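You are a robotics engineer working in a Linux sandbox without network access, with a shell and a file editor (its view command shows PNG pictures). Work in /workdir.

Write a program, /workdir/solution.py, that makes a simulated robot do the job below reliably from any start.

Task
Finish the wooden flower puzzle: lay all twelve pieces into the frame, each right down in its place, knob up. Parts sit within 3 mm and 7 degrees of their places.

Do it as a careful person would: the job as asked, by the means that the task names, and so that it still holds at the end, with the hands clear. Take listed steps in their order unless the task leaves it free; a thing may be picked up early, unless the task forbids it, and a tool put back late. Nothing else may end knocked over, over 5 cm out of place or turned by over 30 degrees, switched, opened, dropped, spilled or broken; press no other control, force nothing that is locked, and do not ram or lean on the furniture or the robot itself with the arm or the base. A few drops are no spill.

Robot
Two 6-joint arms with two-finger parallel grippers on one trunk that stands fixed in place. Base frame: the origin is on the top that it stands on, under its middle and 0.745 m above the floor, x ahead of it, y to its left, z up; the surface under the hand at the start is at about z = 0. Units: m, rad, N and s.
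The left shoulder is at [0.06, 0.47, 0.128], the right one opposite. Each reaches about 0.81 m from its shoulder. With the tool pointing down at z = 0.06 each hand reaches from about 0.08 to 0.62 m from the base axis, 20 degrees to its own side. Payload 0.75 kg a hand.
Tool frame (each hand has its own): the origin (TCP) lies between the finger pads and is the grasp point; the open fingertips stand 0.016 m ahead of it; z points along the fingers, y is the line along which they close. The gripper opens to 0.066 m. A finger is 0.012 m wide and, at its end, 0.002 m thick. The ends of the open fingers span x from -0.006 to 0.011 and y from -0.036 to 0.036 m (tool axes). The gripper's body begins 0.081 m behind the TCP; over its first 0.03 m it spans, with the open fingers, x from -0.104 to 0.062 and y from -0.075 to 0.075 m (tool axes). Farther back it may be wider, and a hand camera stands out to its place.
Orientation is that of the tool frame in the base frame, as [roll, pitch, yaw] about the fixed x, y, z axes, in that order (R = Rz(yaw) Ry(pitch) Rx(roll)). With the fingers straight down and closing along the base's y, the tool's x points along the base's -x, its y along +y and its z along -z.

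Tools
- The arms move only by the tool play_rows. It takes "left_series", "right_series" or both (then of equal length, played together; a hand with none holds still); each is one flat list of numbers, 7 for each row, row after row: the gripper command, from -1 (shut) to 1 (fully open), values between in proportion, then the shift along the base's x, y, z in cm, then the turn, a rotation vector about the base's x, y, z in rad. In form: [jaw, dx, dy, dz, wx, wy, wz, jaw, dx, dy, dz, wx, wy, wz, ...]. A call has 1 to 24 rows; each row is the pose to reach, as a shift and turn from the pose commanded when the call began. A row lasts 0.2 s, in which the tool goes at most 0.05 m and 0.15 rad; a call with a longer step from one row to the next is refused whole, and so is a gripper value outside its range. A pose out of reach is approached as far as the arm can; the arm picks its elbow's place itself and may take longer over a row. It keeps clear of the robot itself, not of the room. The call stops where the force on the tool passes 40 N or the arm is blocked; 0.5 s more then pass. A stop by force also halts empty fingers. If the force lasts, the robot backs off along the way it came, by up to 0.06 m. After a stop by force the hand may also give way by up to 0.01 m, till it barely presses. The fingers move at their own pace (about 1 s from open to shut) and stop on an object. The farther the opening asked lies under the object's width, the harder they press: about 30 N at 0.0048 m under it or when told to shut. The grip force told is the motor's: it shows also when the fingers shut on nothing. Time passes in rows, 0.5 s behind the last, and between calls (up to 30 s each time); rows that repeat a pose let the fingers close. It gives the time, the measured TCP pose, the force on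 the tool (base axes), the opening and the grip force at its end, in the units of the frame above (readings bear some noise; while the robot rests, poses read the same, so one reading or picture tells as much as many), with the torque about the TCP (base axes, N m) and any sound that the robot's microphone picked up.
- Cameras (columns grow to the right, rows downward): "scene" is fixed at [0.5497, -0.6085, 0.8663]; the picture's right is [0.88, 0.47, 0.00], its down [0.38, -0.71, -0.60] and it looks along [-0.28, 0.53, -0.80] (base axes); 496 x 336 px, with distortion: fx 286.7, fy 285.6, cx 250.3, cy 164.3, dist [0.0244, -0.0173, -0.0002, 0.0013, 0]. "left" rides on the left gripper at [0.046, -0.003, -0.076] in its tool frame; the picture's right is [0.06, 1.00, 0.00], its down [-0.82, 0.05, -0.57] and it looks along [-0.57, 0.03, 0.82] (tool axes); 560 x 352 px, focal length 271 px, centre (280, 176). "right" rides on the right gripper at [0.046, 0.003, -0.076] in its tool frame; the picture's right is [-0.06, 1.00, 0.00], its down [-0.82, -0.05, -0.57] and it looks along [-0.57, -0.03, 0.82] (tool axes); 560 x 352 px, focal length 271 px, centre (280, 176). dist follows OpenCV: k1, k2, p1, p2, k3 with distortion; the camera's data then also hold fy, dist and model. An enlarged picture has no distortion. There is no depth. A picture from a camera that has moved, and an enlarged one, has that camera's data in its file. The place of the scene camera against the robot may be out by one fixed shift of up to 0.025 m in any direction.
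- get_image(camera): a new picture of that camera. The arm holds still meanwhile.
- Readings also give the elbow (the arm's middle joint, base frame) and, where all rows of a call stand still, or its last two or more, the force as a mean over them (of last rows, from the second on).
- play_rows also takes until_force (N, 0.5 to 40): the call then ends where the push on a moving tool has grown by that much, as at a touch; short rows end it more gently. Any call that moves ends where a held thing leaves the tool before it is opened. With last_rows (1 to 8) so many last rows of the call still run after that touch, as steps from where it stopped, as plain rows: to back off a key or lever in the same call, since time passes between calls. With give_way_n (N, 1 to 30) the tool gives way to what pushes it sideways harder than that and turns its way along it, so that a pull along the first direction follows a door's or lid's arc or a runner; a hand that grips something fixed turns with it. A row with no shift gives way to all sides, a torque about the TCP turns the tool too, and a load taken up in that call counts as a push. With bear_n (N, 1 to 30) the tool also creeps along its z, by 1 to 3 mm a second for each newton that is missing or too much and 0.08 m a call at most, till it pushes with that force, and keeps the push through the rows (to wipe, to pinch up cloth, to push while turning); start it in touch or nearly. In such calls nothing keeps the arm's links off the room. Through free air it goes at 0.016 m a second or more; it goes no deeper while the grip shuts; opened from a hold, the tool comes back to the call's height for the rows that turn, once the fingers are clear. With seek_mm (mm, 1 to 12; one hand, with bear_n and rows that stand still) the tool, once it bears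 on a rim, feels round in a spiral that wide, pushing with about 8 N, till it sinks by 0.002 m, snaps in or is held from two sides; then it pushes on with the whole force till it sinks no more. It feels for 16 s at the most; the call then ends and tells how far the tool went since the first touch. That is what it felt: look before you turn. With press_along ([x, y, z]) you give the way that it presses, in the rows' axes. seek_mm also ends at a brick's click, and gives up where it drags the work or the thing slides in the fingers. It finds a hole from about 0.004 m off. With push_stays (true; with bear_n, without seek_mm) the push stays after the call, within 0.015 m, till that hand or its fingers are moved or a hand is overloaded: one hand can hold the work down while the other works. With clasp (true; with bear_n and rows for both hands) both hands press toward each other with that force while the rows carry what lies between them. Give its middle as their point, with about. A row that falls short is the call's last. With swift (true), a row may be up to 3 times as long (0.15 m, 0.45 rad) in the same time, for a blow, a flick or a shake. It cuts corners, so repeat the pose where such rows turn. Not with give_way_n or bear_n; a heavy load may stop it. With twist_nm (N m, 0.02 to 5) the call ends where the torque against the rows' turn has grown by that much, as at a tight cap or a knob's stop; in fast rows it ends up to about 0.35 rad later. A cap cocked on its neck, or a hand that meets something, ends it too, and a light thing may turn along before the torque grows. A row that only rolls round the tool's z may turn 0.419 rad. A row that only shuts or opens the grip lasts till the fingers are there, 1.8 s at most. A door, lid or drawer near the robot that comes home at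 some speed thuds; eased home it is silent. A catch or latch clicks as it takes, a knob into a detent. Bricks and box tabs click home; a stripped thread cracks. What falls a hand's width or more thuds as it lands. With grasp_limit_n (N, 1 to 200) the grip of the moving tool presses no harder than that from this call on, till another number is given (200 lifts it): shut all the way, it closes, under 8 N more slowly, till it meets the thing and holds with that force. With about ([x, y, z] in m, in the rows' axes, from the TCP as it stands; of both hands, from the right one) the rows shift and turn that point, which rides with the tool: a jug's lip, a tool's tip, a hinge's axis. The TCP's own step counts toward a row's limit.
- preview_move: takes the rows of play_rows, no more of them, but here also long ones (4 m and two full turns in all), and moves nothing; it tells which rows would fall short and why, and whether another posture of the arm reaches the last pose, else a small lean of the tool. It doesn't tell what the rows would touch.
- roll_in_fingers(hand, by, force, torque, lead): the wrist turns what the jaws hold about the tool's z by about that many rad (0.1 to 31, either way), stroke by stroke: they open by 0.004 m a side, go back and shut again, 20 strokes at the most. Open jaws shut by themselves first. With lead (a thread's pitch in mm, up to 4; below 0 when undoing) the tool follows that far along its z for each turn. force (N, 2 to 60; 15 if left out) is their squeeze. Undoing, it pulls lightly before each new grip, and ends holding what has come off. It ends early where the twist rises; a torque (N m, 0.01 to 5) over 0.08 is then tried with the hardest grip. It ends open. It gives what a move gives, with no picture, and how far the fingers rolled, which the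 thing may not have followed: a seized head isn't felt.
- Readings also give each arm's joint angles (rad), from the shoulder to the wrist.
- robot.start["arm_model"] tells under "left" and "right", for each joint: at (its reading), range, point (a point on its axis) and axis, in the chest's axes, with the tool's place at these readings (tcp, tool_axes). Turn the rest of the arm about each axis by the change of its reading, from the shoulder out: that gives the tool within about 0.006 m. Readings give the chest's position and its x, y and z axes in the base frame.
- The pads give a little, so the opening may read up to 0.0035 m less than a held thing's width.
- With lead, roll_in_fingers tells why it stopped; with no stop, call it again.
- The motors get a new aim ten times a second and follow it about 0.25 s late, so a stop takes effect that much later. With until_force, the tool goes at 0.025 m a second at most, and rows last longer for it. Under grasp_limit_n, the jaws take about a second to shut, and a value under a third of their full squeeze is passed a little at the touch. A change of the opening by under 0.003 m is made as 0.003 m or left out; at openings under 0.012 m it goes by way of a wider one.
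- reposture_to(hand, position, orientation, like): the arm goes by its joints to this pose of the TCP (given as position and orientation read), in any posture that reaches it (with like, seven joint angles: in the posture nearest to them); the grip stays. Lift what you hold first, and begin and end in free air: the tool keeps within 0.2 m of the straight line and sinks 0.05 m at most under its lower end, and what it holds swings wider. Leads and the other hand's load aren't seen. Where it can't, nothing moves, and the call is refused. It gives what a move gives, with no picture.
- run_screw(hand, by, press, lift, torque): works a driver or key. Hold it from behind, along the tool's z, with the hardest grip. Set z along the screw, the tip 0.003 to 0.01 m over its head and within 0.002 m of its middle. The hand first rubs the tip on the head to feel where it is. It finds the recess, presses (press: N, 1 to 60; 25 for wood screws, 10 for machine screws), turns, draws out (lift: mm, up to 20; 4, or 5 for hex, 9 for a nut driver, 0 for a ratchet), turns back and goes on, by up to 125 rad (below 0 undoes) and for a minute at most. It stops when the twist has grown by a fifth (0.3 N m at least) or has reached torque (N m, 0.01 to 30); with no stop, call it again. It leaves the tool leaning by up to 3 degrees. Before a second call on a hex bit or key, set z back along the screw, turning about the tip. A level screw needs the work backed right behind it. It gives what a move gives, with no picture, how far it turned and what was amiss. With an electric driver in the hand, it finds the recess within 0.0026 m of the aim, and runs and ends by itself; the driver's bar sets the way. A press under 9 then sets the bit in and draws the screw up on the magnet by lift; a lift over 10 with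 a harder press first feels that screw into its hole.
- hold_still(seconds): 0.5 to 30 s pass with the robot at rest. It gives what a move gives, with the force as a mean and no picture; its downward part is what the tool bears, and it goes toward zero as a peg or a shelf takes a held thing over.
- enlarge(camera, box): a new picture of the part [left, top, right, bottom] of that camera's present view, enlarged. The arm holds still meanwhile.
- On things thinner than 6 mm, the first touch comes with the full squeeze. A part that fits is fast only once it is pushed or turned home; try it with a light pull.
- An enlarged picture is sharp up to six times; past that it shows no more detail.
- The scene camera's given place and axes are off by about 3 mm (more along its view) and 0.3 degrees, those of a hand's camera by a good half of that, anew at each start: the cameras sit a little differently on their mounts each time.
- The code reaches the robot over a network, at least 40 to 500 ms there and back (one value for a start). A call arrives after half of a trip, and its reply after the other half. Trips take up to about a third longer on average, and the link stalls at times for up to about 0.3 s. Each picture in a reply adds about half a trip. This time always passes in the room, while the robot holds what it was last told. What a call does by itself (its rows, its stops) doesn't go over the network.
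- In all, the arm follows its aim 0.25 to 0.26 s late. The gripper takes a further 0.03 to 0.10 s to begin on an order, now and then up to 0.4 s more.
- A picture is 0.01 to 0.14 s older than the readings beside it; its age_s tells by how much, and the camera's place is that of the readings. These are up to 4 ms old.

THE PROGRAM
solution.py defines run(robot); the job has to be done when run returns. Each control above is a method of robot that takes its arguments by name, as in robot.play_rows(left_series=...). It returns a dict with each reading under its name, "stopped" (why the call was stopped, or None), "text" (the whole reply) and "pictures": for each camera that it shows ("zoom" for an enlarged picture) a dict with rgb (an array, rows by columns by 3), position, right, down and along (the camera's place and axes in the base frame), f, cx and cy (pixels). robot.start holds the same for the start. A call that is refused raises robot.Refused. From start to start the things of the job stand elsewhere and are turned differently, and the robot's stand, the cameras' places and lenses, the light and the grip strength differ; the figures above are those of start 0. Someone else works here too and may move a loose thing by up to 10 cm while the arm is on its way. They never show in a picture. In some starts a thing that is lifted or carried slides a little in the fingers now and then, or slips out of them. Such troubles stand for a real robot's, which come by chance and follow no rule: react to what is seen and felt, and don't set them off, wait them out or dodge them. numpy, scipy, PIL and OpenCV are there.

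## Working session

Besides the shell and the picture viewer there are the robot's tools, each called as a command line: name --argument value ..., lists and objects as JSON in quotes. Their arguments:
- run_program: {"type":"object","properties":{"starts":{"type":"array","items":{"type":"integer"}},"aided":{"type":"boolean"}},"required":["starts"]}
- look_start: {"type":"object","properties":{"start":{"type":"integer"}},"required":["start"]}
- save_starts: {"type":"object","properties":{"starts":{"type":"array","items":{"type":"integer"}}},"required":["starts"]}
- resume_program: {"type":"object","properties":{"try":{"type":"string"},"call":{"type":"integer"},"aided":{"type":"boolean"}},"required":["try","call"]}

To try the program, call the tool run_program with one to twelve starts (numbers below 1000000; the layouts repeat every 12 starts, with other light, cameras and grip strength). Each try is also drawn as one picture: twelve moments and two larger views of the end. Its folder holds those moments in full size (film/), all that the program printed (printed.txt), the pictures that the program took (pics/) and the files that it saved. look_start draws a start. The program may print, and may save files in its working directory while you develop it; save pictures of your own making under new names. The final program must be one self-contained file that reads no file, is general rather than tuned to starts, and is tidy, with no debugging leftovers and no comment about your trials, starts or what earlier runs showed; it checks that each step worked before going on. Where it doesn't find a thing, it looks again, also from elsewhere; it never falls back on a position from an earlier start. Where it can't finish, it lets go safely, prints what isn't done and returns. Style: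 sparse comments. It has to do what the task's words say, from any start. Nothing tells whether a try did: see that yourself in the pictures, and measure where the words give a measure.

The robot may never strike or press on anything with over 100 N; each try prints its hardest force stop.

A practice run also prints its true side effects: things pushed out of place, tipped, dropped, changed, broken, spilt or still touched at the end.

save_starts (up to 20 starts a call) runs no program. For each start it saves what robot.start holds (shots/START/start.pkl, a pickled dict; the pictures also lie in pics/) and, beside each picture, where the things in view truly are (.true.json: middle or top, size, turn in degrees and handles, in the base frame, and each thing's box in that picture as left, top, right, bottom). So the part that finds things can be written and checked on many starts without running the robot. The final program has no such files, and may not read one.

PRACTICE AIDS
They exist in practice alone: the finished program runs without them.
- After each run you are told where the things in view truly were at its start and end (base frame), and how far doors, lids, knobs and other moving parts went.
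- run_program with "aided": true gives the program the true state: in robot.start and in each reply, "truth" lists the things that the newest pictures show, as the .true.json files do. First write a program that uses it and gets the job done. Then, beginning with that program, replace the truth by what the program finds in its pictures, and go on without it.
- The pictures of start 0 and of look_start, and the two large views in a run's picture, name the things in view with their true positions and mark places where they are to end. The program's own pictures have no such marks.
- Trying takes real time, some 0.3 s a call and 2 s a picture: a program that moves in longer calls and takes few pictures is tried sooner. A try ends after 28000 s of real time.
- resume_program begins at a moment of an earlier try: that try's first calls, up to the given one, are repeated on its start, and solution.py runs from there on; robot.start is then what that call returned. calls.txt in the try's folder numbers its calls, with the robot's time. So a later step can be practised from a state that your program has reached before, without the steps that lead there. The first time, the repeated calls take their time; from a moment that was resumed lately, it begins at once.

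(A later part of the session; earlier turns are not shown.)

```bash
cd /workdir && ls src dev backup runs | head -150 && wc -l src/*.py && cat src/e_arm.py && cat dev/x_grav.py
```

```text
backup:
final_1.py
final_2.py
src_a
src_b
src_c
src_d
src_e
src_f
src_g

dev:
base0.py
build.sh
cal0.pkl
cal11.pkl
checks.pkl
dk.py
ds.py
e1.py
e2.py
e3.py
e4.py
ed.py
evchecks.py
evempty.pkl
evempty.py
evheld.py
evloose.py
evloose_close.pkl
evloose_survey.pkl
evz.pkl
evz.py
exp_prev.py
final.sh
fingers.pkl
fp.py
geo1.pkl
geo1.py
geo2.pkl
geo2.py
geo3.py
gl.py
gl2.py
gl3.py
gl4.py
gl5.py
held.pkl
hooks.py
kin0.py
lib.py
mkchecks.py
mkheld.py
mkloose.py
mos.py
p1.py
p2.py
p3.py
path.py
plot.py
reach.py
sag.py
sheet.py
slips.py
sm.py
t1.py
t10.py
t11.py
t12.py
t13.py
t14.py
t15.py
t16.py
t17.py
t18.py
t19.py
t2.py
t20.py
t21.py
t22.py
t23.py
t24.py
t25.py
t26.py
t3.py
t4.py
t5.py
t6.pkl
t6.py
t7.pkl
t7.py
t8.pkl
t8.py
t9.py
tpl_green.pkl
tpl_orange.pkl
tpl_yellow.pkl
v0.py
v1.py
v10.py
v11.py
v2.py
v3.py
v4.py
v5.py
v6.py
v7.py
v8.py
v9.py
x_arc.py
x_collect.py
x_down.py
x_grav.py
x_head.py
x_ins1.py
x_ins2.py
x_loop.py
x_raw.py
x_rep.py
x_rub.py
x_side.py
x_stalk.py
x_stiff.py
x_tiny.py

runs:
002_start1
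003_start0
004_start11
004_start8
005_start11
006_start0
006_start11
007_start11
007_start3
008_start11
008_start3
009_start0
010_start0
010_start1
010_start3
010_start4
011_start4
011_start7
012_start0
013_start0
013_start5
014_start0
015_start0
016_start0
  132 src/a_geometry.py
   91 src/b_puzzle.py
  260 src/c_vision.py
  160 src/d_pieces.py
  229 src/e_arm.py
  206 src/f_scene.py
  128 src/g_plan.py
  508 src/h_job.py
 1714 total
# ---------------------------------------------------------------- the arms

JOINTS = [0, 1, 3, 4, 5, 6]
FRICTION = np.array([4, 13, 9, 3, 4.5, 3.5]) * 1e-3
OPEN = 66.0
DOWN = pose(turn=(0, np.pi, 0))


def hand_pose(point, yaw, lean=0.0):
    """The tool pointing down at a point; its camera looks along yaw, and a lean tips the fingers that way too."""
    return pose(point, (0, 0, yaw)) @ pose(turn=(0, -lean, 0)) @ DOWN


def camera_pose(picture):
    T = np.eye(4)
    T[:3, :3] = Rotation.from_matrix(np.array([picture[k] for k in ('right', 'down', 'along')]).T).as_matrix()
    T[:3, 3] = 1000 * np.array(picture['position'])
    return T


def angle_about(axis, u, v):
    return np.arctan2(axis @ np.cross(u, v), u @ v - (u @ axis) * (v @ axis))


class Arm:
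    """Poses are true ones: the joints stand `offset` from their readings, and the readings trail the command by
    `sag` plus friction."""

    def __init__(self, robot, side):
        self.robot, self.side = robot, side
        self.sign = 1 if side == 'left' else -1
        model = robot.start['arm_model'][side]
        chest = pose(1000 * np.array(robot.start['chest position']))
        self.at, self.limits = np.array(model['at'])[JOINTS], np.array(model['range'])[JOINTS]
        self.points = apply(chest, 1000 * np.array(model['point'])[JOINTS])
        self.axes = unit(np.array(model['axis'])[JOINTS])
        self.home = chest @ pose(1000 * np.array(model['tcp']), Rotation.from_matrix(np.array(model['tool_axes']).T).as_rotvec())
        self.offset, self.sag = np.zeros(6), np.zeros(6)
        self.read(robot.start)
        self.command, self.jaw = self.q.copy(), OPEN
        self.first_picture = robot.start['pictures'][side]
        self.read_mount = inv(self.fk(self.q)) @ camera_pose(self.first_picture)
        self.mount, self.sightings, self.attempts = self.read_mount, [], []

    def fk(self, q, jacobian=False):
        T, axes, points = np.eye(4), [], []
        for axis, point, angle in zip(self.axes, self.points, q - self.at):
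            axes.append(T[:3, :3] @ axis)
            points.append(T[:3, :3] @ point + T[:3, 3])
            link = pose(turn=axis * angle)
            link[:3, 3] = point - link[:3, :3] @ point
            T = T @ link
        T = T @ self.home
        return (T, np.r_[np.cross(axes, T[:3, 3] - np.array(points)).T, np.transpose(axes)]) if jacobian else T

    def polish(self, T, q, rounds=2):
        for _ in range(rounds):
            now, J = self.fk(q, True)
            q = q + np.linalg.solve(J, difference(T, now))
        return q

    def ik(self, T):
        """Joint angles with the elbow up and the wrist bent down, or None."""
        shoulder, elbow, wrist = self.points[[1, 2, 4]]
        axes, G = self.axes, T @ inv(self.home)
        target = apply(G, wrist) - shoulder
        upper, fore = elbow - shoulder, wrist - elbow
        cosine = (target @ target - upper @ upper - fore @ fore) / (2 * np.linalg.norm(upper) * np.linalg.norm(fore))
        if abs(cosine) > 0.995:
            return None
        d = np.zeros(6)
        d[2] = np.arccos(cosine) - angle_about(axes[2], upper, fore)
        d[0] = angle_about(axes[0], wrist - shoulder, target)
        R = pose(turn=axes[0] * d[0])[:3, :3]
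        bend = pose(turn=axes[2] * d[2])[:3, :3]
        d[1] = angle_about(axes[1], upper + bend @ fore, R.T @ target)
        rest = (R @ pose(turn=axes[1] * d[1])[:3, :3] @ bend).T @ G[:3, :3]
        d[3] = angle_about(axes[3], axes[5], rest @ axes[5])
        rest = pose(turn=-axes[3] * d[3])[:3, :3] @ rest
        d[4] = angle_about(axes[4], axes[5], rest @ axes[5])
        rest = pose(turn=-axes[4] * d[4])[:3, :3] @ rest
        d[5] = angle_about(axes[5], axes[4], rest @ axes[4])
        return self.polish(T, wrap(self.at + d), 1)

    def joints_for(self, T, margin=0.03):
        """The readings at which the tool is truly at T, or None if that is out of reach."""
        q = self.ik(T)
        if q is None:
            return None
        q = q - self.offset
        q[5] = wrap(q[5])
        within = np.all((q > self.limits[:, 0] + margin) & (q < self.limits[:, 1] - margin))
        return q if within and 0.4 + margin < q[2] < 2.75 and abs(q[3]) < 1.3 and q[4] > 0.3 else None

    def read(self, reply):
        T = pose(1000 * np.array(reply[self.side + '_position']),
                 Rotation.from_euler('xyz', reply[self.side + '_orientation']).as_rotvec())
        self.q = self.polish(T, np.array(reply[self.side + '_joint angles'])[JOINTS])
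        self.opening = 1000 * reply[self.side + '_gripper_width']
        self.upward_force = reply[self.side + '_wrist_force'][2]

    @property
    def tool(self):
        return self.fk(self.q + self.offset)

    def bearing(self, T):
        x, y = T[:2, 3] - self.points[1, :2]
        return np.arctan2(y, x)

    def play(self, commands):
        """Plays joint commands as rows."""
        for first in range(0, len(commands), 20):
            rows, start = [], self.fk(self.command)
            for q in commands[first:first + 20]:
                step = difference(self.fk(q), start)
                rows += [2 * self.jaw / OPEN - 1, *(step[:3] / 10), *step[3:]]
            try:
                reply = self.robot.play_rows(**{self.side + '_series': [float(v) for v in rows]})
            except self.robot.Refused as refusal:
                raise Setback(f'a move was refused: {refusal}')
            self.read(reply)
            self.command = np.array(q)
            if reply['stopped'] or 'out of reach' in reply['text']:
                self.command = self.q + self.sag
                raise Setback(f'a move was cut short: {reply["stopped"] or "out of reach"}')

    def drive(self, path):
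        """Follows a path of readings, leading each moving joint by its friction."""
        before, commands = self.q, []
        for a, b in zip([before] + path, path):
            heading = np.sign(b - a) * (np.abs(b - a) > 1e-3)
            commands.append(b + self.sag + heading * FRICTION)
        self.play(self.bridged(commands))
        lag = self.command - self.q
        moved = (np.abs(self.q - before) > 0.004) & (heading != 0)
        self.sag = np.where(moved, 0.3 * self.sag + 0.7 * (lag - heading * FRICTION), self.sag)
        self.sag = np.clip(self.sag, lag - 1.3 * FRICTION, lag + 1.3 * FRICTION)

    def bridged(self, commands):
        out, last = [], self.command
        for q in commands:
            step = difference(self.fk(q), self.fk(last))
            count = int(max(np.linalg.norm(step[:3]) / 46, np.linalg.norm(step[3:]) / 0.14)) + 1
            out += [last + (q - last) * k / count for k in range(1, count + 1)]
            last = q
        return out

    def line(self, start, end, pace=35.0):
        """Readings along a straight line of the tool, which turns as the joints do."""
        A, B = self.fk(start), self.fk(end)
        turning = sum(np.linalg.norm(rotvec(self.fk(start + (end - start) * (k + 0.25)) @ inv(self.fk(start + (end - start) * k))))
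                      for k in np.arange(0, 1, 0.25))
        count = int(max(np.linalg.norm(B[:3, 3] - A[:3, 3]) / pace, turning / 0.13)) + 1
        path = []
        for k in np.arange(1, count + 1) / count:
            q = start + (end - start) * k
            T = self.fk(q)
            T[:3, 3] = A[:3, 3] + (B[:3, 3] - A[:3, 3]) * k
            straight = self.polish(T, q, 3)
            path.append(straight if np.abs(straight - q).max() < 0.8 and 0.35 < straight[2] < 2.8 else q)
        return path

    def move(self, *poses, pace=35.0):
        path = [self.q]
        for T in poses:
            q = self.joints_for(T, 0.0)
            if q is None:
                raise Setback('a pose is out of reach')
            path += self.line(path[-1], q, pace)
        self.drive(path[1:] + path[-1:])

    def rise(self, height):
        for share in (1.0, 0.6, 0.3):
            if self.joints_for(raised(self.tool, share * height), 0.0) is not None:
                return self.move(raised(self.tool, share * height), pace=12)

    def settle(self, T, within):
        """Corrects the pose by the readings."""
        for _ in range(4):
            error, q = difference(T, self.tool), self.joints_for(T, 0.0)
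            if q is not None and (np.linalg.norm(error[:3]) > within or np.linalg.norm(error[3:]) > 0.015 * within):
                self.drive(self.line(self.q, q))

    def nudge(self, shift, turn=(0, 0, 0)):
        """Adds a small shift and turn to the command."""
        self.play(self.bridged([self.command + np.linalg.solve(self.fk(self.command, True)[1], np.r_[shift, turn])]))

    def swivel(self, shifts):
        """Takes the tool through small shifts in x, y and yaw, by the wrist alone."""
        wrist = self.fk(self.command, True)[1][[0, 1, 5], 3:]
        self.play(self.bridged([self.command + np.r_[0, 0, 0, np.linalg.solve(wrist, shift)] for shift in shifts]))

    def grip(self, opening):
        self.jaw = opening
        self.play([self.command])

    @property
    def holds_knob(self):
        return self.jaw == 0 and 7 < self.opening < 15

    def look(self, box=None):
        reply = self.robot.get_image(camera=self.side) if box is None else self.robot.enlarge(camera=self.side, box=box)
        picture = reply['pictures'][self.side if box is None else 'zoom']
        self.q = self.polish(camera_pose(picture) @ inv(self.read_mount), self.q)
        return View(picture, self.tool @ self.mount, self.mount, self.opening)

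    def sight(self):
        """The camera's whole field from here, without a picture."""
        return View(self.first_picture, self.tool @ self.mount, self.mount, self.opening)


def calibrate(arms, frame):
    """Fits joint offsets, camera mounts and the frame's place to the arms' sightings of it.
    Returns that place and the largest misfit."""
    def misfit(x):
        where, errors = flat(*x[24:], FRAME_HEIGHT), []
        for arm, own in zip(arms, x[:24].reshape(2, 12)):
            to_tool = inv(arm.read_mount @ pose(own[6:9], own[9:]))
            errors += [difference(where @ camera @ to_tool, arm.fk(q + own[:6])) for q, camera in arm.sightings]
        return np.r_[(np.array(errors) / [0.4, 0.4, 0.4, 0.002, 0.002, 0.002]).ravel(), (x - start) / spread]

    start = np.r_[np.zeros(24), frame[:2, 3], yaw_of(frame)]
    spread = np.r_[[0.03, 0.01, 0.01, 0.06, 0.04, 0.08, 1.5, 1.5, 1.5, 0.003, 0.003, 0.003] * 2, 50, 50, 0.3]
    solved = least_squares(misfit, start, x_scale=spread, loss='soft_l1')
    for arm, own in zip(arms, solved.x[:24].reshape(2, 12)):
        arm.offset, arm.mount = own[:6], arm.read_mount @ pose(own[6:9], own[9:])
    return flat(*solved.x[24:], FRAME_HEIGHT), 0.4 * np.abs(solved.fun[:-len(start)]).max()



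import pickle
def note(*a): pass
def trace(*a): pass
def run(robot):
    job=Job(robot);R=[];rng=np.random.default_rng(1)
    for a in job.arms: job.park(a)
    for a in job.arms:
        job.use(a);n=0
        while n<45:
            T=hand_pose((rng.uniform(120,520),a.sign*rng.uniform(-120,480),rng.uniform(150,200)),rng.uniform(-3,3),rng.uniform(-.35,.35))
            if a.joints_for(T,0.08) is None or nearness(a,T)>5 or np.hypot(*T[:2,3])<230: continue
            n+=1;q0=a.q.copy()
            try: a.move(T)
            except Setback as s: print(s);continue
            goal=a.joints_for(T);path=a.line(q0,goal)
            prev=path[-2] if len(path)>1 else q0
            R.append(dict(side=a.side,q0=q0,q=a.q.copy(),cmd=a.command.copy(),goal=goal,prev=prev,J=a.fk(a.q,True)[1],err=difference(a.tool,T)))
    job.use(None)
    pickle.dump(R,open('grav.pkl','wb'))
```

```bash
cd /workdir && cat src/g_plan.py && cat src/h_job.py
```

```text
# ---------------------------------------------------------------- choosing arms and grasps

PICK_OPENING, RELEASE_OPENING, HOVER_HEIGHT, TRAVEL_HEIGHT = 36.0, 24.0, 45.0, 95.0
TURNS, LEANS = np.array([(turn, lean) for turn in np.radians(np.arange(0, 360, 15))
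                         for lean in (0, 0.12, -0.12, 0.24, -0.24, 0.36, -0.36, 0.5, -0.5)]).T
GRASPS = [hand_pose((0, 0, GRIP_HEIGHT), turn, lean) @ pose(-PAD) for turn, lean in zip(TURNS, LEANS)]
HAND_BODY = np.array([(x, y, -85) for x in (-104, -20, 80) for y in (-75, 0, 75)], float)
HANDOVER, FORBIDDEN = 1.2, 50.0


def aloft(T):
    return raised(T, TRAVEL_HEIGHT - T[2, 3])


def nearness(arm, T):
    """How far the hand comes into the room kept round the arm's foot, round the post at the origin and over the knobs."""
    foot, body = 212 - np.linalg.norm(apply(T, (0, 0, -60)) - arm.points[1] * (1, 1, 0)), apply(T, HAND_BODY)
    return max(0, foot, 0.3 * (70 - np.linalg.norm(body[:, :2], axis=1).min()), 2 * (58 - body[:, 2].min()))


def strain(arm, T):
    """A cost for working at a tool pose. It grows toward the arm's limits, and with each earlier attempt there."""
    cost = 2 * tilt_of(T @ DOWN) ** 2 + 0.1 * nearness(arm, T)
    for S in (raised(T, HOVER_HEIGHT), T):
        q = arm.joints_for(S, 0.05)
        if q is None:
            return FORBIDDEN
        room = np.minimum(q - arm.limits[:, 0], arm.limits[:, 1] - q)
        cost += 4 * max(0, 0.9 - q[2]) ** 2 + 20 * (np.maximum(0.2 - room, 0) ** 2).sum()
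    earlier = [np.linalg.norm(rotvec(T @ inv(S))) for S in arm.attempts if distance(S, T) < 15]
    return cost + sum(0.1 + 0.3 * np.exp(-(angle / 0.4) ** 2) for angle in earlier)


def crowding(T, opening, obstacles):
    """How deep obstacles come into the room that the fingers need."""
    x, y, z = apply(inv(T), obstacles[:, :3]).T
    up, radius = 18.5 - z, obstacles[:, 3]
    depth = np.minimum(9 + 0.2 * up + radius - np.abs(x - PAD[0]), opening / 2 + 5 + 0.55 * up + radius - np.abs(y))
    return np.minimum(depth, up).max(initial=0)


def grasp_costs(arm, T, opening, obstacles, grasps=GRASPS):
    """The cost of each grasp of a piece that lies at T."""
    if np.linalg.norm(T[:2, 3] - arm.points[1, :2]) > 720:
        return np.full(len(grasps), FORBIDDEN)
    return np.array([strain(arm, T @ G) + 0.3 * crowding(T @ G, opening, obstacles) for G in grasps])


class Planner:
    """Weighs the ways of getting pieces into slots, as things lie now."""

    def __init__(self, arms, scene):
        self.arms, self.scene, self.known = arms, scene, {}

    def picking(self, arm, piece):
        if (arm, piece) not in self.known:
            self.known[arm, piece] = grasp_costs(arm, piece.T, PICK_OPENING, self.scene.obstacles(piece))
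        return self.known[arm, piece]

    def placing(self, arm, slot):
        if (arm, slot) not in self.known:
            T, obstacles = self.scene.frame @ slot.place, self.scene.obstacles()
            obstacles = obstacles[np.hypot(*(obstacles[:, :2] - T[:2, 3]).T) > 18]
            costs = np.maximum(*(grasp_costs(arm, S, RELEASE_OPENING, obstacles) for S in (T, T @ slot.kind.entry)))
            in_sight = np.array([apply(slot.place @ G, (35, 0, 0)) for G in GRASPS])
            costs += 0.006 * np.maximum(0, 45 - depth_in(FRAME_OUTLINE, in_sight))
            costs += 0.4 * np.cos(TURNS) ** 2 * (slot.kind is STALK)
            costs += 0.25 * np.sin(yaw_of(T) + TURNS - arm.bearing(T)) ** 2
            self.known[arm, slot] = costs
        return self.known[arm, slot]

    def direct(self, arm, piece, slot):
        """The cost of each grasp with which one arm does it all, and the turn in the slot that goes with it."""
        step = len(GRASPS) // slot.kind.symmetry
        placing = np.array([np.roll(self.placing(arm, slot), -k * step) for k in range(slot.kind.symmetry)])
        return self.picking(arm, piece) + placing.min(0), placing.argmin(0) * 2 * np.pi / slot.kind.symmetry

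    def route(self, piece, slot):
        """The cost, the arm that picks, and the arm that goes on after a stop on the way, if there is one."""
        routes = [(self.direct(arm, piece, slot)[0].min(), arm, None) for arm in self.arms]
        routes += [(self.picking(first, piece).min() + self.placing(second, slot).min() + HANDOVER, first, second)
                   for first in self.arms for second in self.arms]
        return min(routes, key=lambda route: route[0])

    def pairs(self, kind):
        """Pairs the sighted pieces of a kind with its empty slots, most pressing first."""
        scene = self.scene
        pieces, slots = scene.leads(kind), scene.empty(kind)
        costs = np.array([[self.route(p, s)[0] - (distance(p.T, scene.frame @ s.place) < 15) for s in slots] for p in pieces])
        rows, columns = linear_sum_assignment(costs.reshape(len(pieces), len(slots)))

        def order(pair):
            piece, slot = pair
            hardness = min(self.placing(arm, slot).min() for arm in self.arms)
            return not scene.over_frame(piece.T), len(scene.neighbours(slot)) != 1, -hardness
        return sorted(((pieces[r], slots[c]) for r, c in zip(rows, columns) if costs[r, c] < FORBIDDEN - 2), key=order)

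    def rest_spots(self, piece):
        """Level poses for a piece on free, solid parts of the frame's face, or else on the table beside it."""
        scene, kind = self.scene, piece.kind
        taken = [put(scene.frame @ s.place, s.kind.outline) for s in scene.slots]
        taken += [put(p.T, p.kind.outline) for p in scene.credible(piece)]
        world = np.stack(np.meshgrid(np.arange(110, 520, 12.0), np.arange(-156, 157, 12.0)), -1).reshape(-1, 2)
        local = put(inv(scene.frame), world)
        inside = depth_in(FRAME_OUTLINE, local)
        solid = (inside > 16) & np.all([depth_in(recess, local) < -16 for recess in RECESSES], 0)
        beside = (inside < -kind.radius - 8) & (np.abs(world[:, 1]) < 100)
        far = np.max([np.linalg.norm(world - arm.points[1, :2], axis=1) for arm in self.arms], 0) + 30 * beside
        for k in [k for k in np.argsort(far) if solid[k] or beside[k]][:40]:
            poses = [flat(*world[k], yaw, THICKNESS + FRAME_HEIGHT * solid[k]) for yaw in np.radians(np.arange(0, 360, 30))]
            yield [T for T in poses if all(depth_in(outline, border(kind, T, 8)).max() < -4 for outline in taken)]

    def stopover(self, piece, slot, first, second):
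        """The cost, the first arm's grasp and the pose of the best rest on the way."""
        picking, placing = self.picking(first, piece), self.placing(second, slot)
        ins, outs = np.argsort(picking)[:24], np.argsort(placing)[:12]
        obstacles, best, count = self.scene.obstacles(piece), (FORBIDDEN, None, None), 0
        for poses in self.rest_spots(piece):
            for T in poses:
                down = picking[ins] + grasp_costs(first, T, RELEASE_OPENING, obstacles, [GRASPS[k] for k in ins])
                on = placing[outs] + grasp_costs(second, T, PICK_OPENING, obstacles, [GRASPS[k] for k in outs])
                best = min(best, (down.min() + on.min(), ins[down.argmin()], T), key=lambda option: option[0])
                count += 1
            if count > 40 and best[1] is not None:
                break
        return best


# ---------------------------------------------------------------- lowering a piece


class Descent:
    """Lowers a held piece onto a goal in small steps, steering by the readings. The long joints keep their line only
    while they move, so the fine steering is left to the wrist."""

    def __init__(self, arm, kind, held, goal):
        self.arm, self.kind, self.held, self.goal = arm, kind, held, goal
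        self.out = unit(goal[:2, 3] - arm.points[1, :2])
        self.aside = outward(self.out)
        self.free_forces = []

    @property
    def error(self):
        return difference(self.arm.tool @ self.held @ SOLE, self.goal @ SOLE)

    @property
    def height(self):
        return self.error[2]

    @property
    def load(self):
        return self.arm.upward_force - np.median(self.free_forces[-5:])

    def outward_trim(self):
        return -0.5 * (self.error[:2] @ self.out) * self.out

    def side_trim(self):
        """The shift across the arm and the turn that are still needed, each large enough to get past friction."""
        errors = np.array([self.error[:2] @ self.aside, self.error[5] * self.kind.radius])
        aside, turn = -np.sign(errors) * np.maximum(0.9 * np.abs(errors), (0.35, 0.002 * self.kind.radius)) * (np.abs(errors) > 0.25)
        return np.r_[aside * self.aside, turn / self.kind.radius]

    def approach(self, height):
        """Through free air, with the whole arm."""
        for _ in range(30):
            trim, tilt = self.side_trim(), self.error[3:5]
            self.arm.nudge((*(trim[:2] + self.outward_trim()), -2.5), (*(-0.7 * tilt * (np.hypot(*tilt) > 0.012)), trim[2]))
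            trace(self, 'a')
            if not self.arm.holds_knob:
                raise Setback(f'the {self.kind.name} slipped out')
            if self.free_forces and self.load > 9:
                raise Setback('the piece met something on its way down')
            self.free_forces.append(self.arm.upward_force)
            if self.height < height and len(self.free_forces) > 2:
                return

    def trim(self):
        for _ in range(5):
            if np.linalg.norm(self.side_trim() * (1, 1, self.kind.radius)) > 0.45:
                self.arm.swivel([self.side_trim()])
                trace(self, 't')

    def lower(self, clear, end):
        """Goes down to a height, or till the piece bears on something. Above the height `clear` it can't."""
        for _ in range(40):
            before = self.height
            if before < end or self.load > (8 if before > clear else 3):
                return
            self.arm.nudge((*(-0.4 * self.error[:2] * (self.load < 2) - 0.15 * self.out), -1.3))
            trace(self, 'l')
            if clear < self.height < before - 0.5:
                self.free_forces.append(self.arm.upward_force)

    def press(self, load=3.0):
        for _ in range(12):
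            if self.load < load:
                self.arm.nudge((*(-0.3 * self.out), -1.3))
                trace(self, 'p')

    def slide(self, way, beyond):
        """Swings the piece along till it is that far beyond its goal, or the wall of the recess holds it."""
        for _ in range(5):
            if self.error[:2] @ way < beyond:
                self.arm.swivel([(*(1.4 * way), 0)])
                trace(self, 's')
                self.press(1.5)

    def level(self, lead):
        """Lets the piece down flat, about a point of its leading edge."""
        steps = int(np.hypot(*self.error[3:5]) / 0.03 + 0.6)
        turn = np.r_[-self.error[3:5] / max(steps, 1), 0]
        for _ in range(steps):
            tool = self.arm.tool
            shift = np.cross(turn, tool[:3, 3] - apply(tool @ self.held, lead))
            self.arm.nudge(shift + (0, 0, 0.7 * np.clip(self.load - 3, -2, 6)), turn)
            trace(self, 'v')

    def rub(self, radius):
        """Rubs the piece round in a circle, so that it finds its recess."""
        ring = polar(radius, np.arange(0, 361, 40))
        turns = 0.4 * radius / self.kind.radius * np.sin(np.pi / 2 * np.arange(len(ring)))
        self.arm.swivel([*np.c_[ring, turns], np.zeros(3)])
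        trace(self, 'r')

    def ease(self):
        """Takes most of the load off."""
        for _ in range(4):
            if self.load > 1.5:
                self.arm.nudge((0, 0, 1.2))
                trace(self, 'e')


# ---------------------------------------------------------------- the job

HALVES = [0, 0, 280, 176], [280, 0, 560, 176]
MOST_TRIES, MOST_STEPS = 14, 150


class Job:
    def __init__(self, robot):
        self.arms = [Arm(robot, 'right'), Arm(robot, 'left')]
        self.scene, self.active = Scene(), None
        self.load, self.held = None, None
        self.survey_turns = [0.0, -0.9, 0.9, -1.8, 0.0, 1.8, -0.4]
        self.calibrated, self.reviewed = False, set()

    # ------------------------------------------------------------ getting about

    def park(self, arm):
        self.go(arm, hand_pose((280, arm.sign * 400, 220), 0))

    def use(self, arm):
        if self.active not in (None, arm):
            self.park(self.active)
        self.active = arm

    def go(self, arm, T):
        """Goes to a tool pose by way of the travelling height."""
        here = arm.tool
        near = distance(here, T) < 12 and np.linalg.norm(rotvec(T @ inv(here))) < 0.2
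        way = [] if near else [aloft(S) for S in (here, T) if S[2, 3] < TRAVEL_HEIGHT - 10]
        arm.move(*[S for S in way if arm.joints_for(S, 0.0) is not None], T)

    def go_and_look(self, arm, target, height, turn=0.0, aside=0.0):
        """A view of a target from about that far above it. Near the limits of its reach, the hand leans."""
        outward_at = pose(target[:3, 3], (0, 0, arm.bearing(target)))
        for share, back, lean in product((1, 0.5, 0), (0, 30, -30, 60, 100, 150), (0, 0.2, -0.2, 0.4, -0.4)):
            T = outward_at @ pose((-back, 0, 0), (0, -lean, 0)) @ flat(0, 0, share * turn) @ hand_pose((10, share * aside, height), 0)
            if arm.joints_for(T, 0.08) is not None and nearness(arm, T) < 15:
                self.go(arm, T)
                return arm.look()
        raise Setback('that spot is out of reach')

    def look_at(self, arm, kind, T, turn, aside=0.0):
        """A close view of a piece; a long one lies across the picture."""
        across = wrap(yaw_of(T) + np.pi / 2 - arm.bearing(T), np.pi) if kind.radius > 33 else 0
        return self.go_and_look(arm, T, 85, across + turn, aside)

    def nearest_arm(self, T):
        return min(self.arms, key=lambda arm: np.linalg.norm(T[:2, 3] - arm.points[1, :2]) - 80 * (arm is self.active))

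    # ------------------------------------------------------------ looking round

    def search_frame(self, arm):
        """Returns a view that shows the frame, and its fit."""
        for x, y, yaw in ((350, 90, -1.57), (300, 60, -0.6), (380, 170, -1.2), (250, 80, -1.0), (330, 30, -2.0), (300, 200, -1.3),
                          (240, 120, -2.2), (450, 180, -1.6)):
            T = hand_pose((x, arm.sign * y, 240), arm.sign * yaw, 0.1)
            if arm.joints_for(T) is None:
                continue
            self.go(arm, T)
            for box in (None, [130, 0, 430, 189]):
                view, edges = arm.look(box), self.scene.edges()
                found = find_frame(view, edges)
                if found.score < 0.45 and self.scene.frame is not None:
                    found = best_of([found, refit_frame(view, edges, self.scene.frame, 40 * view.zoom)])
                note('search', round(found.score, 2), found.count)
                if found.score > (0.35 if self.calibrated else 0.42) and found.count > 200:
                    return view, found
        raise Setback('the frame was not found')
< truncated lines 301-337 >
...a view, or else by a search from above. True if the view sufficed."""
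        if self.scene.track([view], self.in_hand(arm)):
            return True
        self.scene.move_frame(levelled(self.search_frame(arm)[1].T, FRAME_HEIGHT))
        return False

    def survey(self, arm, turn):
        self.use(arm)
        for x, y in ((220, 170), (380, 170), (460, 300), (370, 330), (330, 480), (200, 300)) + ((300, 40), (400, 70)) * (turn != 0):
            T = hand_pose((x, arm.sign * y, 240), arm.sign * turn, -0.1)
            if arm.joints_for(T) is not None:
                self.go(arm, T)
                self.scene.spot_pieces(arm.look())
        note('survey', [(p.kind.name, float(round(p.trust, 2)), p.T[:2, 3].round().tolist()) for p in self.scene.loose])

    def inspect(self, arm, piece):
        """Measures a piece from close by."""
        scene = self.scene
        for turn, aside in ((0, 0), (0.7, 30), (-0.7, -30), (1.4, -45), (-1.4, 45)):
            view, sunk = self.look_at(arm, piece.kind, piece.T, turn, aside), scene.over_frame(piece.T)
            if sunk and not self.locate_frame(arm, view):
                continue
            guess = fit_piece(view, piece.kind, piece.T, sunk)
            kind, found = identify(view, piece.kind.paint, piece.T[:3, 3], sunk, 25)
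            if trust_in(piece.kind, guess) > trust_in(kind, found) - 0.1 * sunk:
                kind, found = piece.kind, guess
            if found.score > 0.25:
                found = refit_piece(arm.look(box_round_piece(view, kind, found.T)), kind, found.T, sunk)
            note('inspect', kind.name, round(found.score, 2), found.count, found.T is not None and difference(found.T, piece.T) * K)
            if found.score > 0.42 and not scene.is_seated(found.T):
                piece.kind, piece.T, piece.trust = kind, found.T, 1.0
                scene.loose = [p for p in scene.loose if p is piece or distance(p.T, piece.T) > 22]
                return
        scene.loose.remove(piece)
        scene.dismissed.append(piece.T)
        scene.spot_pieces(self.go_and_look(arm, piece.T, 200))
        raise Setback(f'the {piece.kind.name} is not where it was')

    def check(self, slots):
        """Looks closely at the nearest of some filled slots, and at the others in sight. A piece that isn't right down
        in its place counts as loose again."""
        scene, doubts = self.scene, 0
        slot = min(slots, key=lambda s: distance(scene.frame @ s.place, self.active.tool))
        arm, best, slot.checked = self.nearest_arm(scene.frame @ slot.place), Fit(slot.filled, 0.35), False
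        self.use(arm)
        for turn, aside in ((0, 45), (0, -45), (0.5, 45), (-0.5, -45), (1.2, -45), (-1.2, 45)):
            whole = self.look_at(arm, slot.kind, scene.frame @ slot.place, turn, aside)
            if not self.locate_frame(arm, whole):
                continue
            for other in [s for s in slots if s not in self.reviewed]:
                T = scene.frame @ other.filled
                if whole.sees(apply(T, lift(border(other.kind, np.eye(4))))).mean() < (0.6 if other is slot else 0.97):
                    continue
                view = scene.masked(arm.look(box_round_piece(whole, other.kind, T)), scene.frame, but=other)
                found = fit_in_recess(view.but(camera=inv(scene.frame) @ view.camera), other.kind, other.filled)
                misfit = other.misfit(found.T) if found.score > 0.4 and found.count > 35 else None
                note('check' + '!' * (other is slot), other.kind.name, scene.slots.index(other), misfit and round(misfit, 2), round(found.score, 2), found.count, round(view.zoom, 1), found.T is not None and twist(inv(other.place) @ found.T) * K)
                if misfit is not None and misfit < 1:
                    scene.seat(other, found.T)
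                    self.reviewed.add(other)
                elif other is slot:
                    doubts, best = doubts + (2 if misfit and misfit > 1.5 else 1), best_of([best, found])
                elif misfit:
                    other.checked = False
            if slot.checked:
                return
            if doubts > 3:
                break
        slot.filled = best.T
        scene.unseat(slot)

    # ------------------------------------------------------------ handling

    def pick(self, arm, piece, grasp):
        """Takes a piece by its knob."""
        scene, kind, arm.jaw = self.scene, piece.kind, PICK_OPENING
        arm.attempts.append(piece.T @ grasp)
        self.reviewed.clear()
        self.go(arm, piece.T @ pose((0, 0, 32)) @ grasp)
        for height in (32, 0):
            target = piece.T @ pose((0, 0, height)) @ grasp
            arm.move(raised(target, 3), pace=10)
            arm.settle(target, 3 if height else 1.5)
            view = arm.look(box_round_piece(arm.sight(), kind, piece.T))
            found = fit_piece(view, kind, piece.T, scene.over_frame(piece.T), 4.0 if height else 2.0, (3, 3, 2, 0.05, 0.05, 0.05))
            note('pick', height, round(found.score, 2), found.count, twist(inv(piece.T) @ found.T) * K, twist(inv(arm.tool) @ target) * K)
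            if found.score < 0.3:
                raise Setback(f'the {kind.name} is not under the hand')
            piece.T = found.T
        arm.settle(piece.T @ grasp, 2.0)
        self.held = inv(arm.tool) @ piece.T
        self.held[1, 3] = -self.held[1, 2] * GRIP_HEIGHT
        scene.doubt_neighbours(piece.T)
        arm.grip(0)
        self.load = piece
        scene.loose.remove(piece)
        if not arm.holds_knob:
            raise Setback('the fingers missed the knob')
        arm.move(piece.T @ pose((0, 0, 15)) @ grasp, raised(piece.T @ grasp, HOVER_HEIGHT), pace=15)

    def measure_held(self, arm):
        """Measures how the piece sits in the fingers."""
        kind, T, sight = self.load.kind, arm.tool @ self.held, arm.sight()
        if not arm.holds_knob:
            raise Setback(f'the {kind.name} slipped out')
        points = apply(T, lift(walk(shrunk(kind.outline, -5), 3)[0]))
        view = arm.look(box_round(sight, points[sight.sees(points)] if sight.sees(points).any() else points))
        found = fit_in_fingers(view, kind, arm.tool @ self.held, arm.tool)
        note('held', round(found.score, 2), found.count, found.T is not None and twist(inv(arm.tool @ self.held) @ found.T) * K)
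        if found.score < 0.27:
            raise Setback(f'the {kind.name} does not show in the fingers')
        self.held = inv(arm.tool) @ found.T

    def hover(self, arm, place):
        """Brings the held piece over a place in frame axes, and measures both. True if the frame shows where it was."""
        before = self.scene.frame @ place
        self.go(arm, raised(before, HOVER_HEIGHT) @ inv(self.held))
        self.measure_held(arm)
        return self.locate_frame(arm, arm.look()) and distance(before, self.scene.frame @ place) < 12

    def line_up(self, arm, place):
        """Brings the held piece close over a place in the frame; returns the descent that goes on from there."""
        scene = self.scene
        for last in (False, False, True):
            if not any(self.hover(arm, place) for _ in range(3)):
                raise Setback('the frame does not show under the piece')
            for height in (HOVER_HEIGHT, 31):
                arm.move(raised(scene.frame @ place, height) @ inv(self.held), pace=10)
            descent = Descent(arm, self.load.kind, self.held, scene.frame @ place)
            descent.approach(20)
            self.measure_held(arm)
            tracked = scene.track([arm.look(box) for box in HALVES], self.in_hand(arm))
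            descent.held, descent.goal = self.held, scene.frame @ place
            if last or tracked and np.hypot(*descent.error[:2]) < 4 and np.linalg.norm(descent.error[3:]) < 0.06:
                return descent

    def insert(self, arm, slot, aim, turn):
        """Dips the held piece's leading edge into its recess, slides it home, lays it flat and lets go."""
        scene, kind = self.scene, slot.kind
        arm.attempts.append(scene.frame @ aim @ turn @ inv(self.held))
        for _ in range(3):
            descent = self.line_up(arm, aim @ kind.entry @ turn)
            self.enter(descent, aim, turn)
            trace(descent, None)
            if descent.height < 4.5:
                break
        descent.ease()
        if kind is PETAL and descent.height < 2.5:  # right out against the wall, which leaves room for the others
            descent.goal = scene.frame @ slot.place
            descent.slide(descent.goal[:2, 0], 0.0)
            descent.ease()
        trace(descent, None)
        slot.filled = levelled(inv(scene.frame) @ arm.tool @ self.held, slot.place[2, 3])
        scene.doubt_neighbours(scene.frame @ slot.place)
        self.release(arm)

    def enter(self, descent, aim, turn):
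        kind, place = descent.kind, self.scene.frame @ aim
        descent.trim()
        descent.lower(10, 5)
        descent.goal = place @ turn
        descent.slide(place[:2, :2] @ kind.lead, 1.0)
        descent.level(apply(inv(turn), kind.toe))
        descent.press()
        for radius in (2.0, 3.0):
            if descent.height > 2.5:
                descent.rub(radius)
                descent.press()

    def set_down(self, arm, T):
        """Stands the held piece on whatever is under T."""
        arm.attempts.append(T @ inv(self.held))
        self.go(arm, raised(T, HOVER_HEIGHT) @ inv(self.held))
        arm.move(raised(T, 31) @ inv(self.held), pace=10)
        descent = Descent(arm, self.load.kind, self.held, T)
        descent.approach(18)
        descent.lower(12, -30)
        descent.ease()
        trace(descent, None)
        self.scene.loose.append(self.in_hand(arm))
        self.release(arm)

    def release(self, arm):
        self.load = None
        arm.grip(RELEASE_OPENING)
        arm.rise(35)
        arm.jaw = OPEN

    def recover(self):
        """Empties the hand and takes it up. A piece that it has lost is looked for."""
        arm, piece = self.active or self.arms[0], self.load
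        rests = [piece.T, levelled(arm.tool @ self.held, FRAME_HEIGHT + THICKNESS)] if piece else []
        for T in rests:
            if self.load and arm.holds_knob:
                with reported():
                    return self.set_down(arm, T)
        if arm.jaw == 0:
            self.release(arm)
        self.load = None
        if arm.tool[2, 3] < TRAVEL_HEIGHT - 10:
            arm.rise(TRAVEL_HEIGHT - arm.tool[2, 3])
        if piece:
            arm.jaw = OPEN
            self.scene.spot_pieces(self.go_and_look(arm, levelled(arm.tool, BOARD_HEIGHT), 200))

    # ------------------------------------------------------------ the course of the job

    def transfer(self, piece, slot, aside=False):
        """Takes a piece to its slot or, if need be, to a rest on the way there."""
        scene, kind = self.scene, slot.kind
        _, arm, second = Planner(self.arms, scene).route(piece, slot)
        self.use(arm)
        self.inspect(arm, piece)
        if piece.kind is not kind:
            return
        planner = Planner(self.arms, scene)
        costs, turns = planner.direct(arm, piece, slot)
        direct = FORBIDDEN if aside else min(costs.min(), FORBIDDEN)
        note('=====', kind.name, scene.slots.index(slot), arm.side, round(costs.min(), 2), second and second.side, aside, np.degrees([TURNS[costs.argmin()], LEANS[costs.argmin()]]))
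        if second or direct == FORBIDDEN:
            cost, grasp, rest = planner.stopover(piece, slot, arm, second or arm)
            if cost + 0.5 * HANDOVER < direct:
                rest = inv(scene.frame) @ rest
                self.pick(arm, piece, GRASPS[grasp])
                self.hover(arm, rest)
                return self.set_down(arm, scene.frame @ rest)
        grasp = costs.argmin()
        if direct == FORBIDDEN:
            raise Setback(f'no grasp takes the {kind.name} to its place')
        self.pick(arm, piece, GRASPS[grasp])
        note('aim', twist(inv(slot.place) @ scene.aim(slot)[0]) * K, round(scene.aim(slot)[1], 2))
        self.insert(arm, slot, scene.aim(slot)[0], flat(0, 0, turns[grasp]))

    def next_pair(self):
        """Pieces that lie on the frame come first, the flower's middle after its petals."""
        scene, planner = self.scene, Planner(self.arms, self.scene)
        lying = [piece.kind for piece in scene.on_frame()]
        for kind in sorted(KINDS, key=lambda kind: kind not in lying):
            if kind is MIDDLE and scene.empty(PETAL):
                continue
            for piece, slot in planner.pairs(kind):
                if slot.tries < MOST_TRIES:
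                    return piece, slot

    def fill(self, piece, slot):
        """Takes a piece to its slot, or first makes room for it there."""
        scene = self.scene
        cover = scene.covering(piece, slot)
        slot.tries += 1
        if cover:
            self.transfer(cover, scene.empty(cover.kind)[0], aside=True)
        elif scene.neighbours(slot) and slot.tries % 2 and scene.aim(slot)[1] < (0.4 if slot.tries > 1 else 0.1):
            note('INTRUDER', scene.slots.index(slot), scene.slots.index(scene.intruder(slot)), scene.aim(slot)[1])
            scene.unseat(scene.intruder(slot))
        else:
            self.transfer(piece, slot)

    def search(self):
        """Looks for missing pieces, also in the slots that they were to go in."""
        scene, turn = self.scene, self.survey_turns.pop(0)
        scene.dismissed.clear()
        for arm in sorted(self.arms, key=lambda arm: arm is not self.active):
            self.survey(arm, turn)
        scene.loose += [Piece(slot.kind, scene.frame @ slot.place, 0.3) for slot in scene.empty() if slot.tries]

    def step(self):
        """Does the next thing that needs doing. False if there is none."""
        scene = self.scene
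        if not self.calibrated:
            self.calibrate()
        elif scene.unchecked():
            self.check(scene.unchecked())
        elif pair := self.next_pair():
            self.fill(*pair)
        elif self.survey_turns and any(slot.tries < MOST_TRIES for slot in scene.empty()):
            self.search()
        elif due := [slot for slot in scene.filled() if slot not in self.reviewed]:
            self.check(due)
        else:
            return False
        return True

    def run(self):
        for _ in range(MOST_STEPS):
            try:
                if not self.step():
                    break
            except Setback as setback:
                note('SETBACK', setback)
                print(f'Setback: {setback}')
                with reported():
                    self.recover()
        with reported():
            self.use(None)
        left = [slot.kind.name for slot in self.scene.slots if not slot.checked]
        print('Not done: ' + ', '.join(left) if left else 'All twelve pieces lie in their places.')


def run(robot):
    Job(robot).run()
```

```bash
cd /workdir && sed -n 170,215p src/h_job.py; cat dev/build.sh dev/final.sh dev/lib.py dev/sag.py dev/ed.py; ls runs | tail -40
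```

```text
                if found.score > (0.35 if self.calibrated else 0.42) and found.count > 200:
                    return view, found
        raise Setback('the frame was not found')

    def sight_frame(self, arm, count):
        """Adds sightings of the frame from several poses to the calibration; returns its largest misfit."""
        scene, wanted = self.scene, len(arm.sightings) + count
        self.use(arm)
        view, found = self.search_frame(arm)
        arm.sightings.append((arm.q, inv(found.T) @ view.camera))
        scene.frame, misfit = calibrate(self.arms, found.T)
        way = scene.frame[:2, 3] - arm.points[1, :2]
        spot = scene.frame[:2, 3] - unit(way) * max(20, np.linalg.norm(way) - 490)
        for turn, height, aside in ((1.3, 130, 0), (2.5, 100, 30), (0, 90, -30), (-1.3, 150, -20), (-2.5, 110, 20),
                                    (0.7, 170, 10), (-0.7, 100, 0), (-1.9, 160, 0), (1.9, 160, 0)):
            T = hand_pose((*(spot + aside * outward(unit(way))), height), arm.bearing(scene.frame) - arm.sign * turn)
            if len(arm.sightings) < wanted and arm.joints_for(T) is not None:
                self.go(arm, T)
                view = arm.look()
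                found = refit_frame(view, scene.edges(), scene.frame)
                if found.score > 0.45 and found.count > 120:
                    arm.sightings.append((arm.q, inv(found.T) @ view.camera))
                    scene.frame, misfit = calibrate(self.arms, scene.frame)
        note('sighted', arm.side, len(arm.sightings), round(misfit, 2), scene.frame[:3, 3], arm.offset * 1e3)
        return misfit if len(arm.sightings) >= wanted - count // 3 else np.inf

    def calibrate(self):
        """The first arm looks again at the end, which tells whether the frame lay still all the while."""
        for arm in self.arms:
            arm.sightings, arm.offset, arm.mount = [], np.zeros(6), arm.read_mount
            self.park(arm)
        if any(self.sight_frame(arm, count) > 3.0 for arm, count in zip(self.arms * 2, (6, 6, 1))):
            raise Setback('the views of the frame do not agree')
        self.calibrated = True

    def in_hand(self, arm):
        return self.load and Piece(self.load.kind, arm.tool @ self.held, 1.0)

    def locate_frame(self, arm, view):
        """Updates the frame's pose from a view, or else by a search from above. True if the view sufficed."""
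        if self.scene.track([view], self.in_hand(arm)):
            return True
        self.scene.move_frame(levelled(self.search_frame(arm)[1].T, FRAME_HEIGHT))
        return False

    def survey(self, arm, turn):
#!/bin/bash
cd /workdir && cat src/[a-h]_*.py dev/hooks.py > solution.py && python -m py_compile solution.py && echo built
#!/bin/bash
cd /workdir && cat src/[a-h]_*.py | grep -vE '^\s*(note|trace)\(' > solution.py && python -m py_compile solution.py && echo built final
grep -nE '\b(note|trace|K)\b' solution.py
python -m pyflakes solution.py 2>/dev/null
awk 'length>140{print FILENAME": "FNR": "length}' solution.py
wc solution.py
import sys,glob,pickle,time,json
K=None
def note(*a): pass
def trace(*a): pass
exec(''.join(open(f).read() for f in sorted(glob.glob('/workdir/src/[a-h]_*.py'))))
K=np.array([1,1,1,1e3,1e3,1e3])
np.set_printoptions(precision=2,suppress=True,linewidth=170)
def view_of(l): return View(l,l['camera'],l['mount'],l['opening'])
def draw(view,edges,T,img=None,col=(255,0,0),k=1):
    img=cv2.resize(view.rgb,None,fx=k,fy=k,interpolation=cv2.INTER_CUBIC) if img is None else img
    C=inv(view.camera)@T
    e=edges(inv(C)[:3,3]) if callable(edges) else edges
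    for p in view.pixels(apply(C,e.first)):
        if np.abs(p).max()<5000: cv2.circle(img,tuple((((p+.5)*k-.5)*16).round().astype(int)),12,col,-1,cv2.LINE_AA,4)
    return img
def kind_of(name): return next(k for k in KINDS if k.name in name)
def scene_of(l):
    s=Scene();s.frame=l['frame']
    for slot,f in zip(s.slots,l['filled']): slot.filled=f
    s.loose=[Piece(kind_of(n),T,t) for n,T,t in l['loose']]
    return s
def save(ims,cols=3):
    ims=list(ims)
    while len(ims)%cols: ims.append(ims[0]*0)
    cv2.imwrite('/workdir/pics/sheet.png',np.vstack([np.hstack(ims[k:k+cols]) for k in range(0,len(ims),cols)])[...,::-1])
def agree_draw(view,edges,T,k=2,img=None,sigma=0.8,reach=2):
    img=cv2.resize(view.rgb,None,fx=k,fy=k,interpolation=cv2.INTER_CUBIC) if img is None else img
    C=inv(view.camera)@T;m=seen_from(edges,C)
    r=responses(view,m,C,reach,sigma)
    if r is None: return img
    seen,X,across,offsets,resp=r
    off,q=nearest_peaks(offsets,resp,reach)
    a=q*np.exp(-(off/sigma)**2)
    for p,aa,qq in zip(view.pixels(X),a,q):
        col=(0,255,0) if aa>0.45 else (0,0,255) if qq>0.45 else (255,0,0)
        cv2.circle(img,tuple((((p+.5)*k-.5)*16).round().astype(int)),24,col,-1,cv2.LINE_AA,4)
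    return img
class Entry(dict):
    def __missing__(s,k):
        if k=='rgb': return cv2.imdecode(np.frombuffer(s['png'],'u1'),1)
        raise KeyError(k)
def load(run):
    if not run.startswith('runs'): run=glob.glob(f'/workdir/runs/{run}')[0]
    out=[];f=open(run+'/log.pkl','rb')
    while True:
        try: e=pickle.load(f)
        except Exception: return out
        if isinstance(e,tuple): return e[2]
        out.append(Entry(e))
import sys;sys.path.insert(0,'/workdir/dev')
from lib import *
R=[]
for run in sorted(r for g in sys.argv[1:] for r in glob.glob('/workdir/runs/'+g)):
    L=load(run.split('/')[-1])
    for i,l in enumerate(L[:-2]):
        m=L[i+1]
        if l['tag']=='pick' and m['tag']=='measure_held':
            sh=np.array([60,470 if l['side']=='left' else -470])
            r0,r1=(np.linalg.norm(x['tool'][:2,3]-sh) for x in(l,m))
            P=m['tool']@m['held']
            R.append((r0,r1,P[2,3]-65,l['side']=='left',int(run.split('start')[1])))
R=np.array(R);print(len(R))
d=R[:,1]-R[:,0]
for a in range(-200,400,50):
    k=(d>=a)&(d<a+50)
    if k.any(): print(a,k.sum(),np.percentile(R[k,2],[0,10,50,90,100]))
A=np.c_[np.ones(len(R)),d*R[:,1]/1e5];c=np.linalg.lstsq(A,R[:,2],rcond=None)[0];print(c,(R[:,2]-A@c).std())
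print(R[np.argsort(R[:,2])[:12]])
import glob
def sub(old, new):
    hits=[p for p in sorted(glob.glob('/workdir/src/*.py')) for _ in range(open(p).read().count(old))]
    assert len(hits)==1,(old,hits)
    s=open(hits[0]).read();open(hits[0],'w').write(s.replace(old,new))
def between(a, b, new):
    """replaces from the start of a up to (not including) b; b=None: to the end"""
    hits=[p for p in sorted(glob.glob('/workdir/src/*.py')) for _ in range(open(p).read().count(a))]
    assert len(hits)==1,(a,hits)
    s=open(hits[0]).read();i=s.index(a);j=len(s) if b is None else s.index(b,i+1)
    open(hits[0],'w').write(s[:i]+new+s[j:])
026_start6
027_start4
027_start7
027_start8
027_start9
028_start12
028_start13
028_start14
028_start15
028_start17
028_start18
028_start22
028_start23
029_start100
029_start101
029_start102
029_start103
029_start104
029_start105
029_start106
029_start107
029_start108
029_start109
029_start110
029_start111
030_start105
030_start107
030_start200
030_start201
030_start202
030_start203
030_start204
030_start205
030_start206
030_start207
030_start208
030_start209
031_start200
031_start203
031_start209
```

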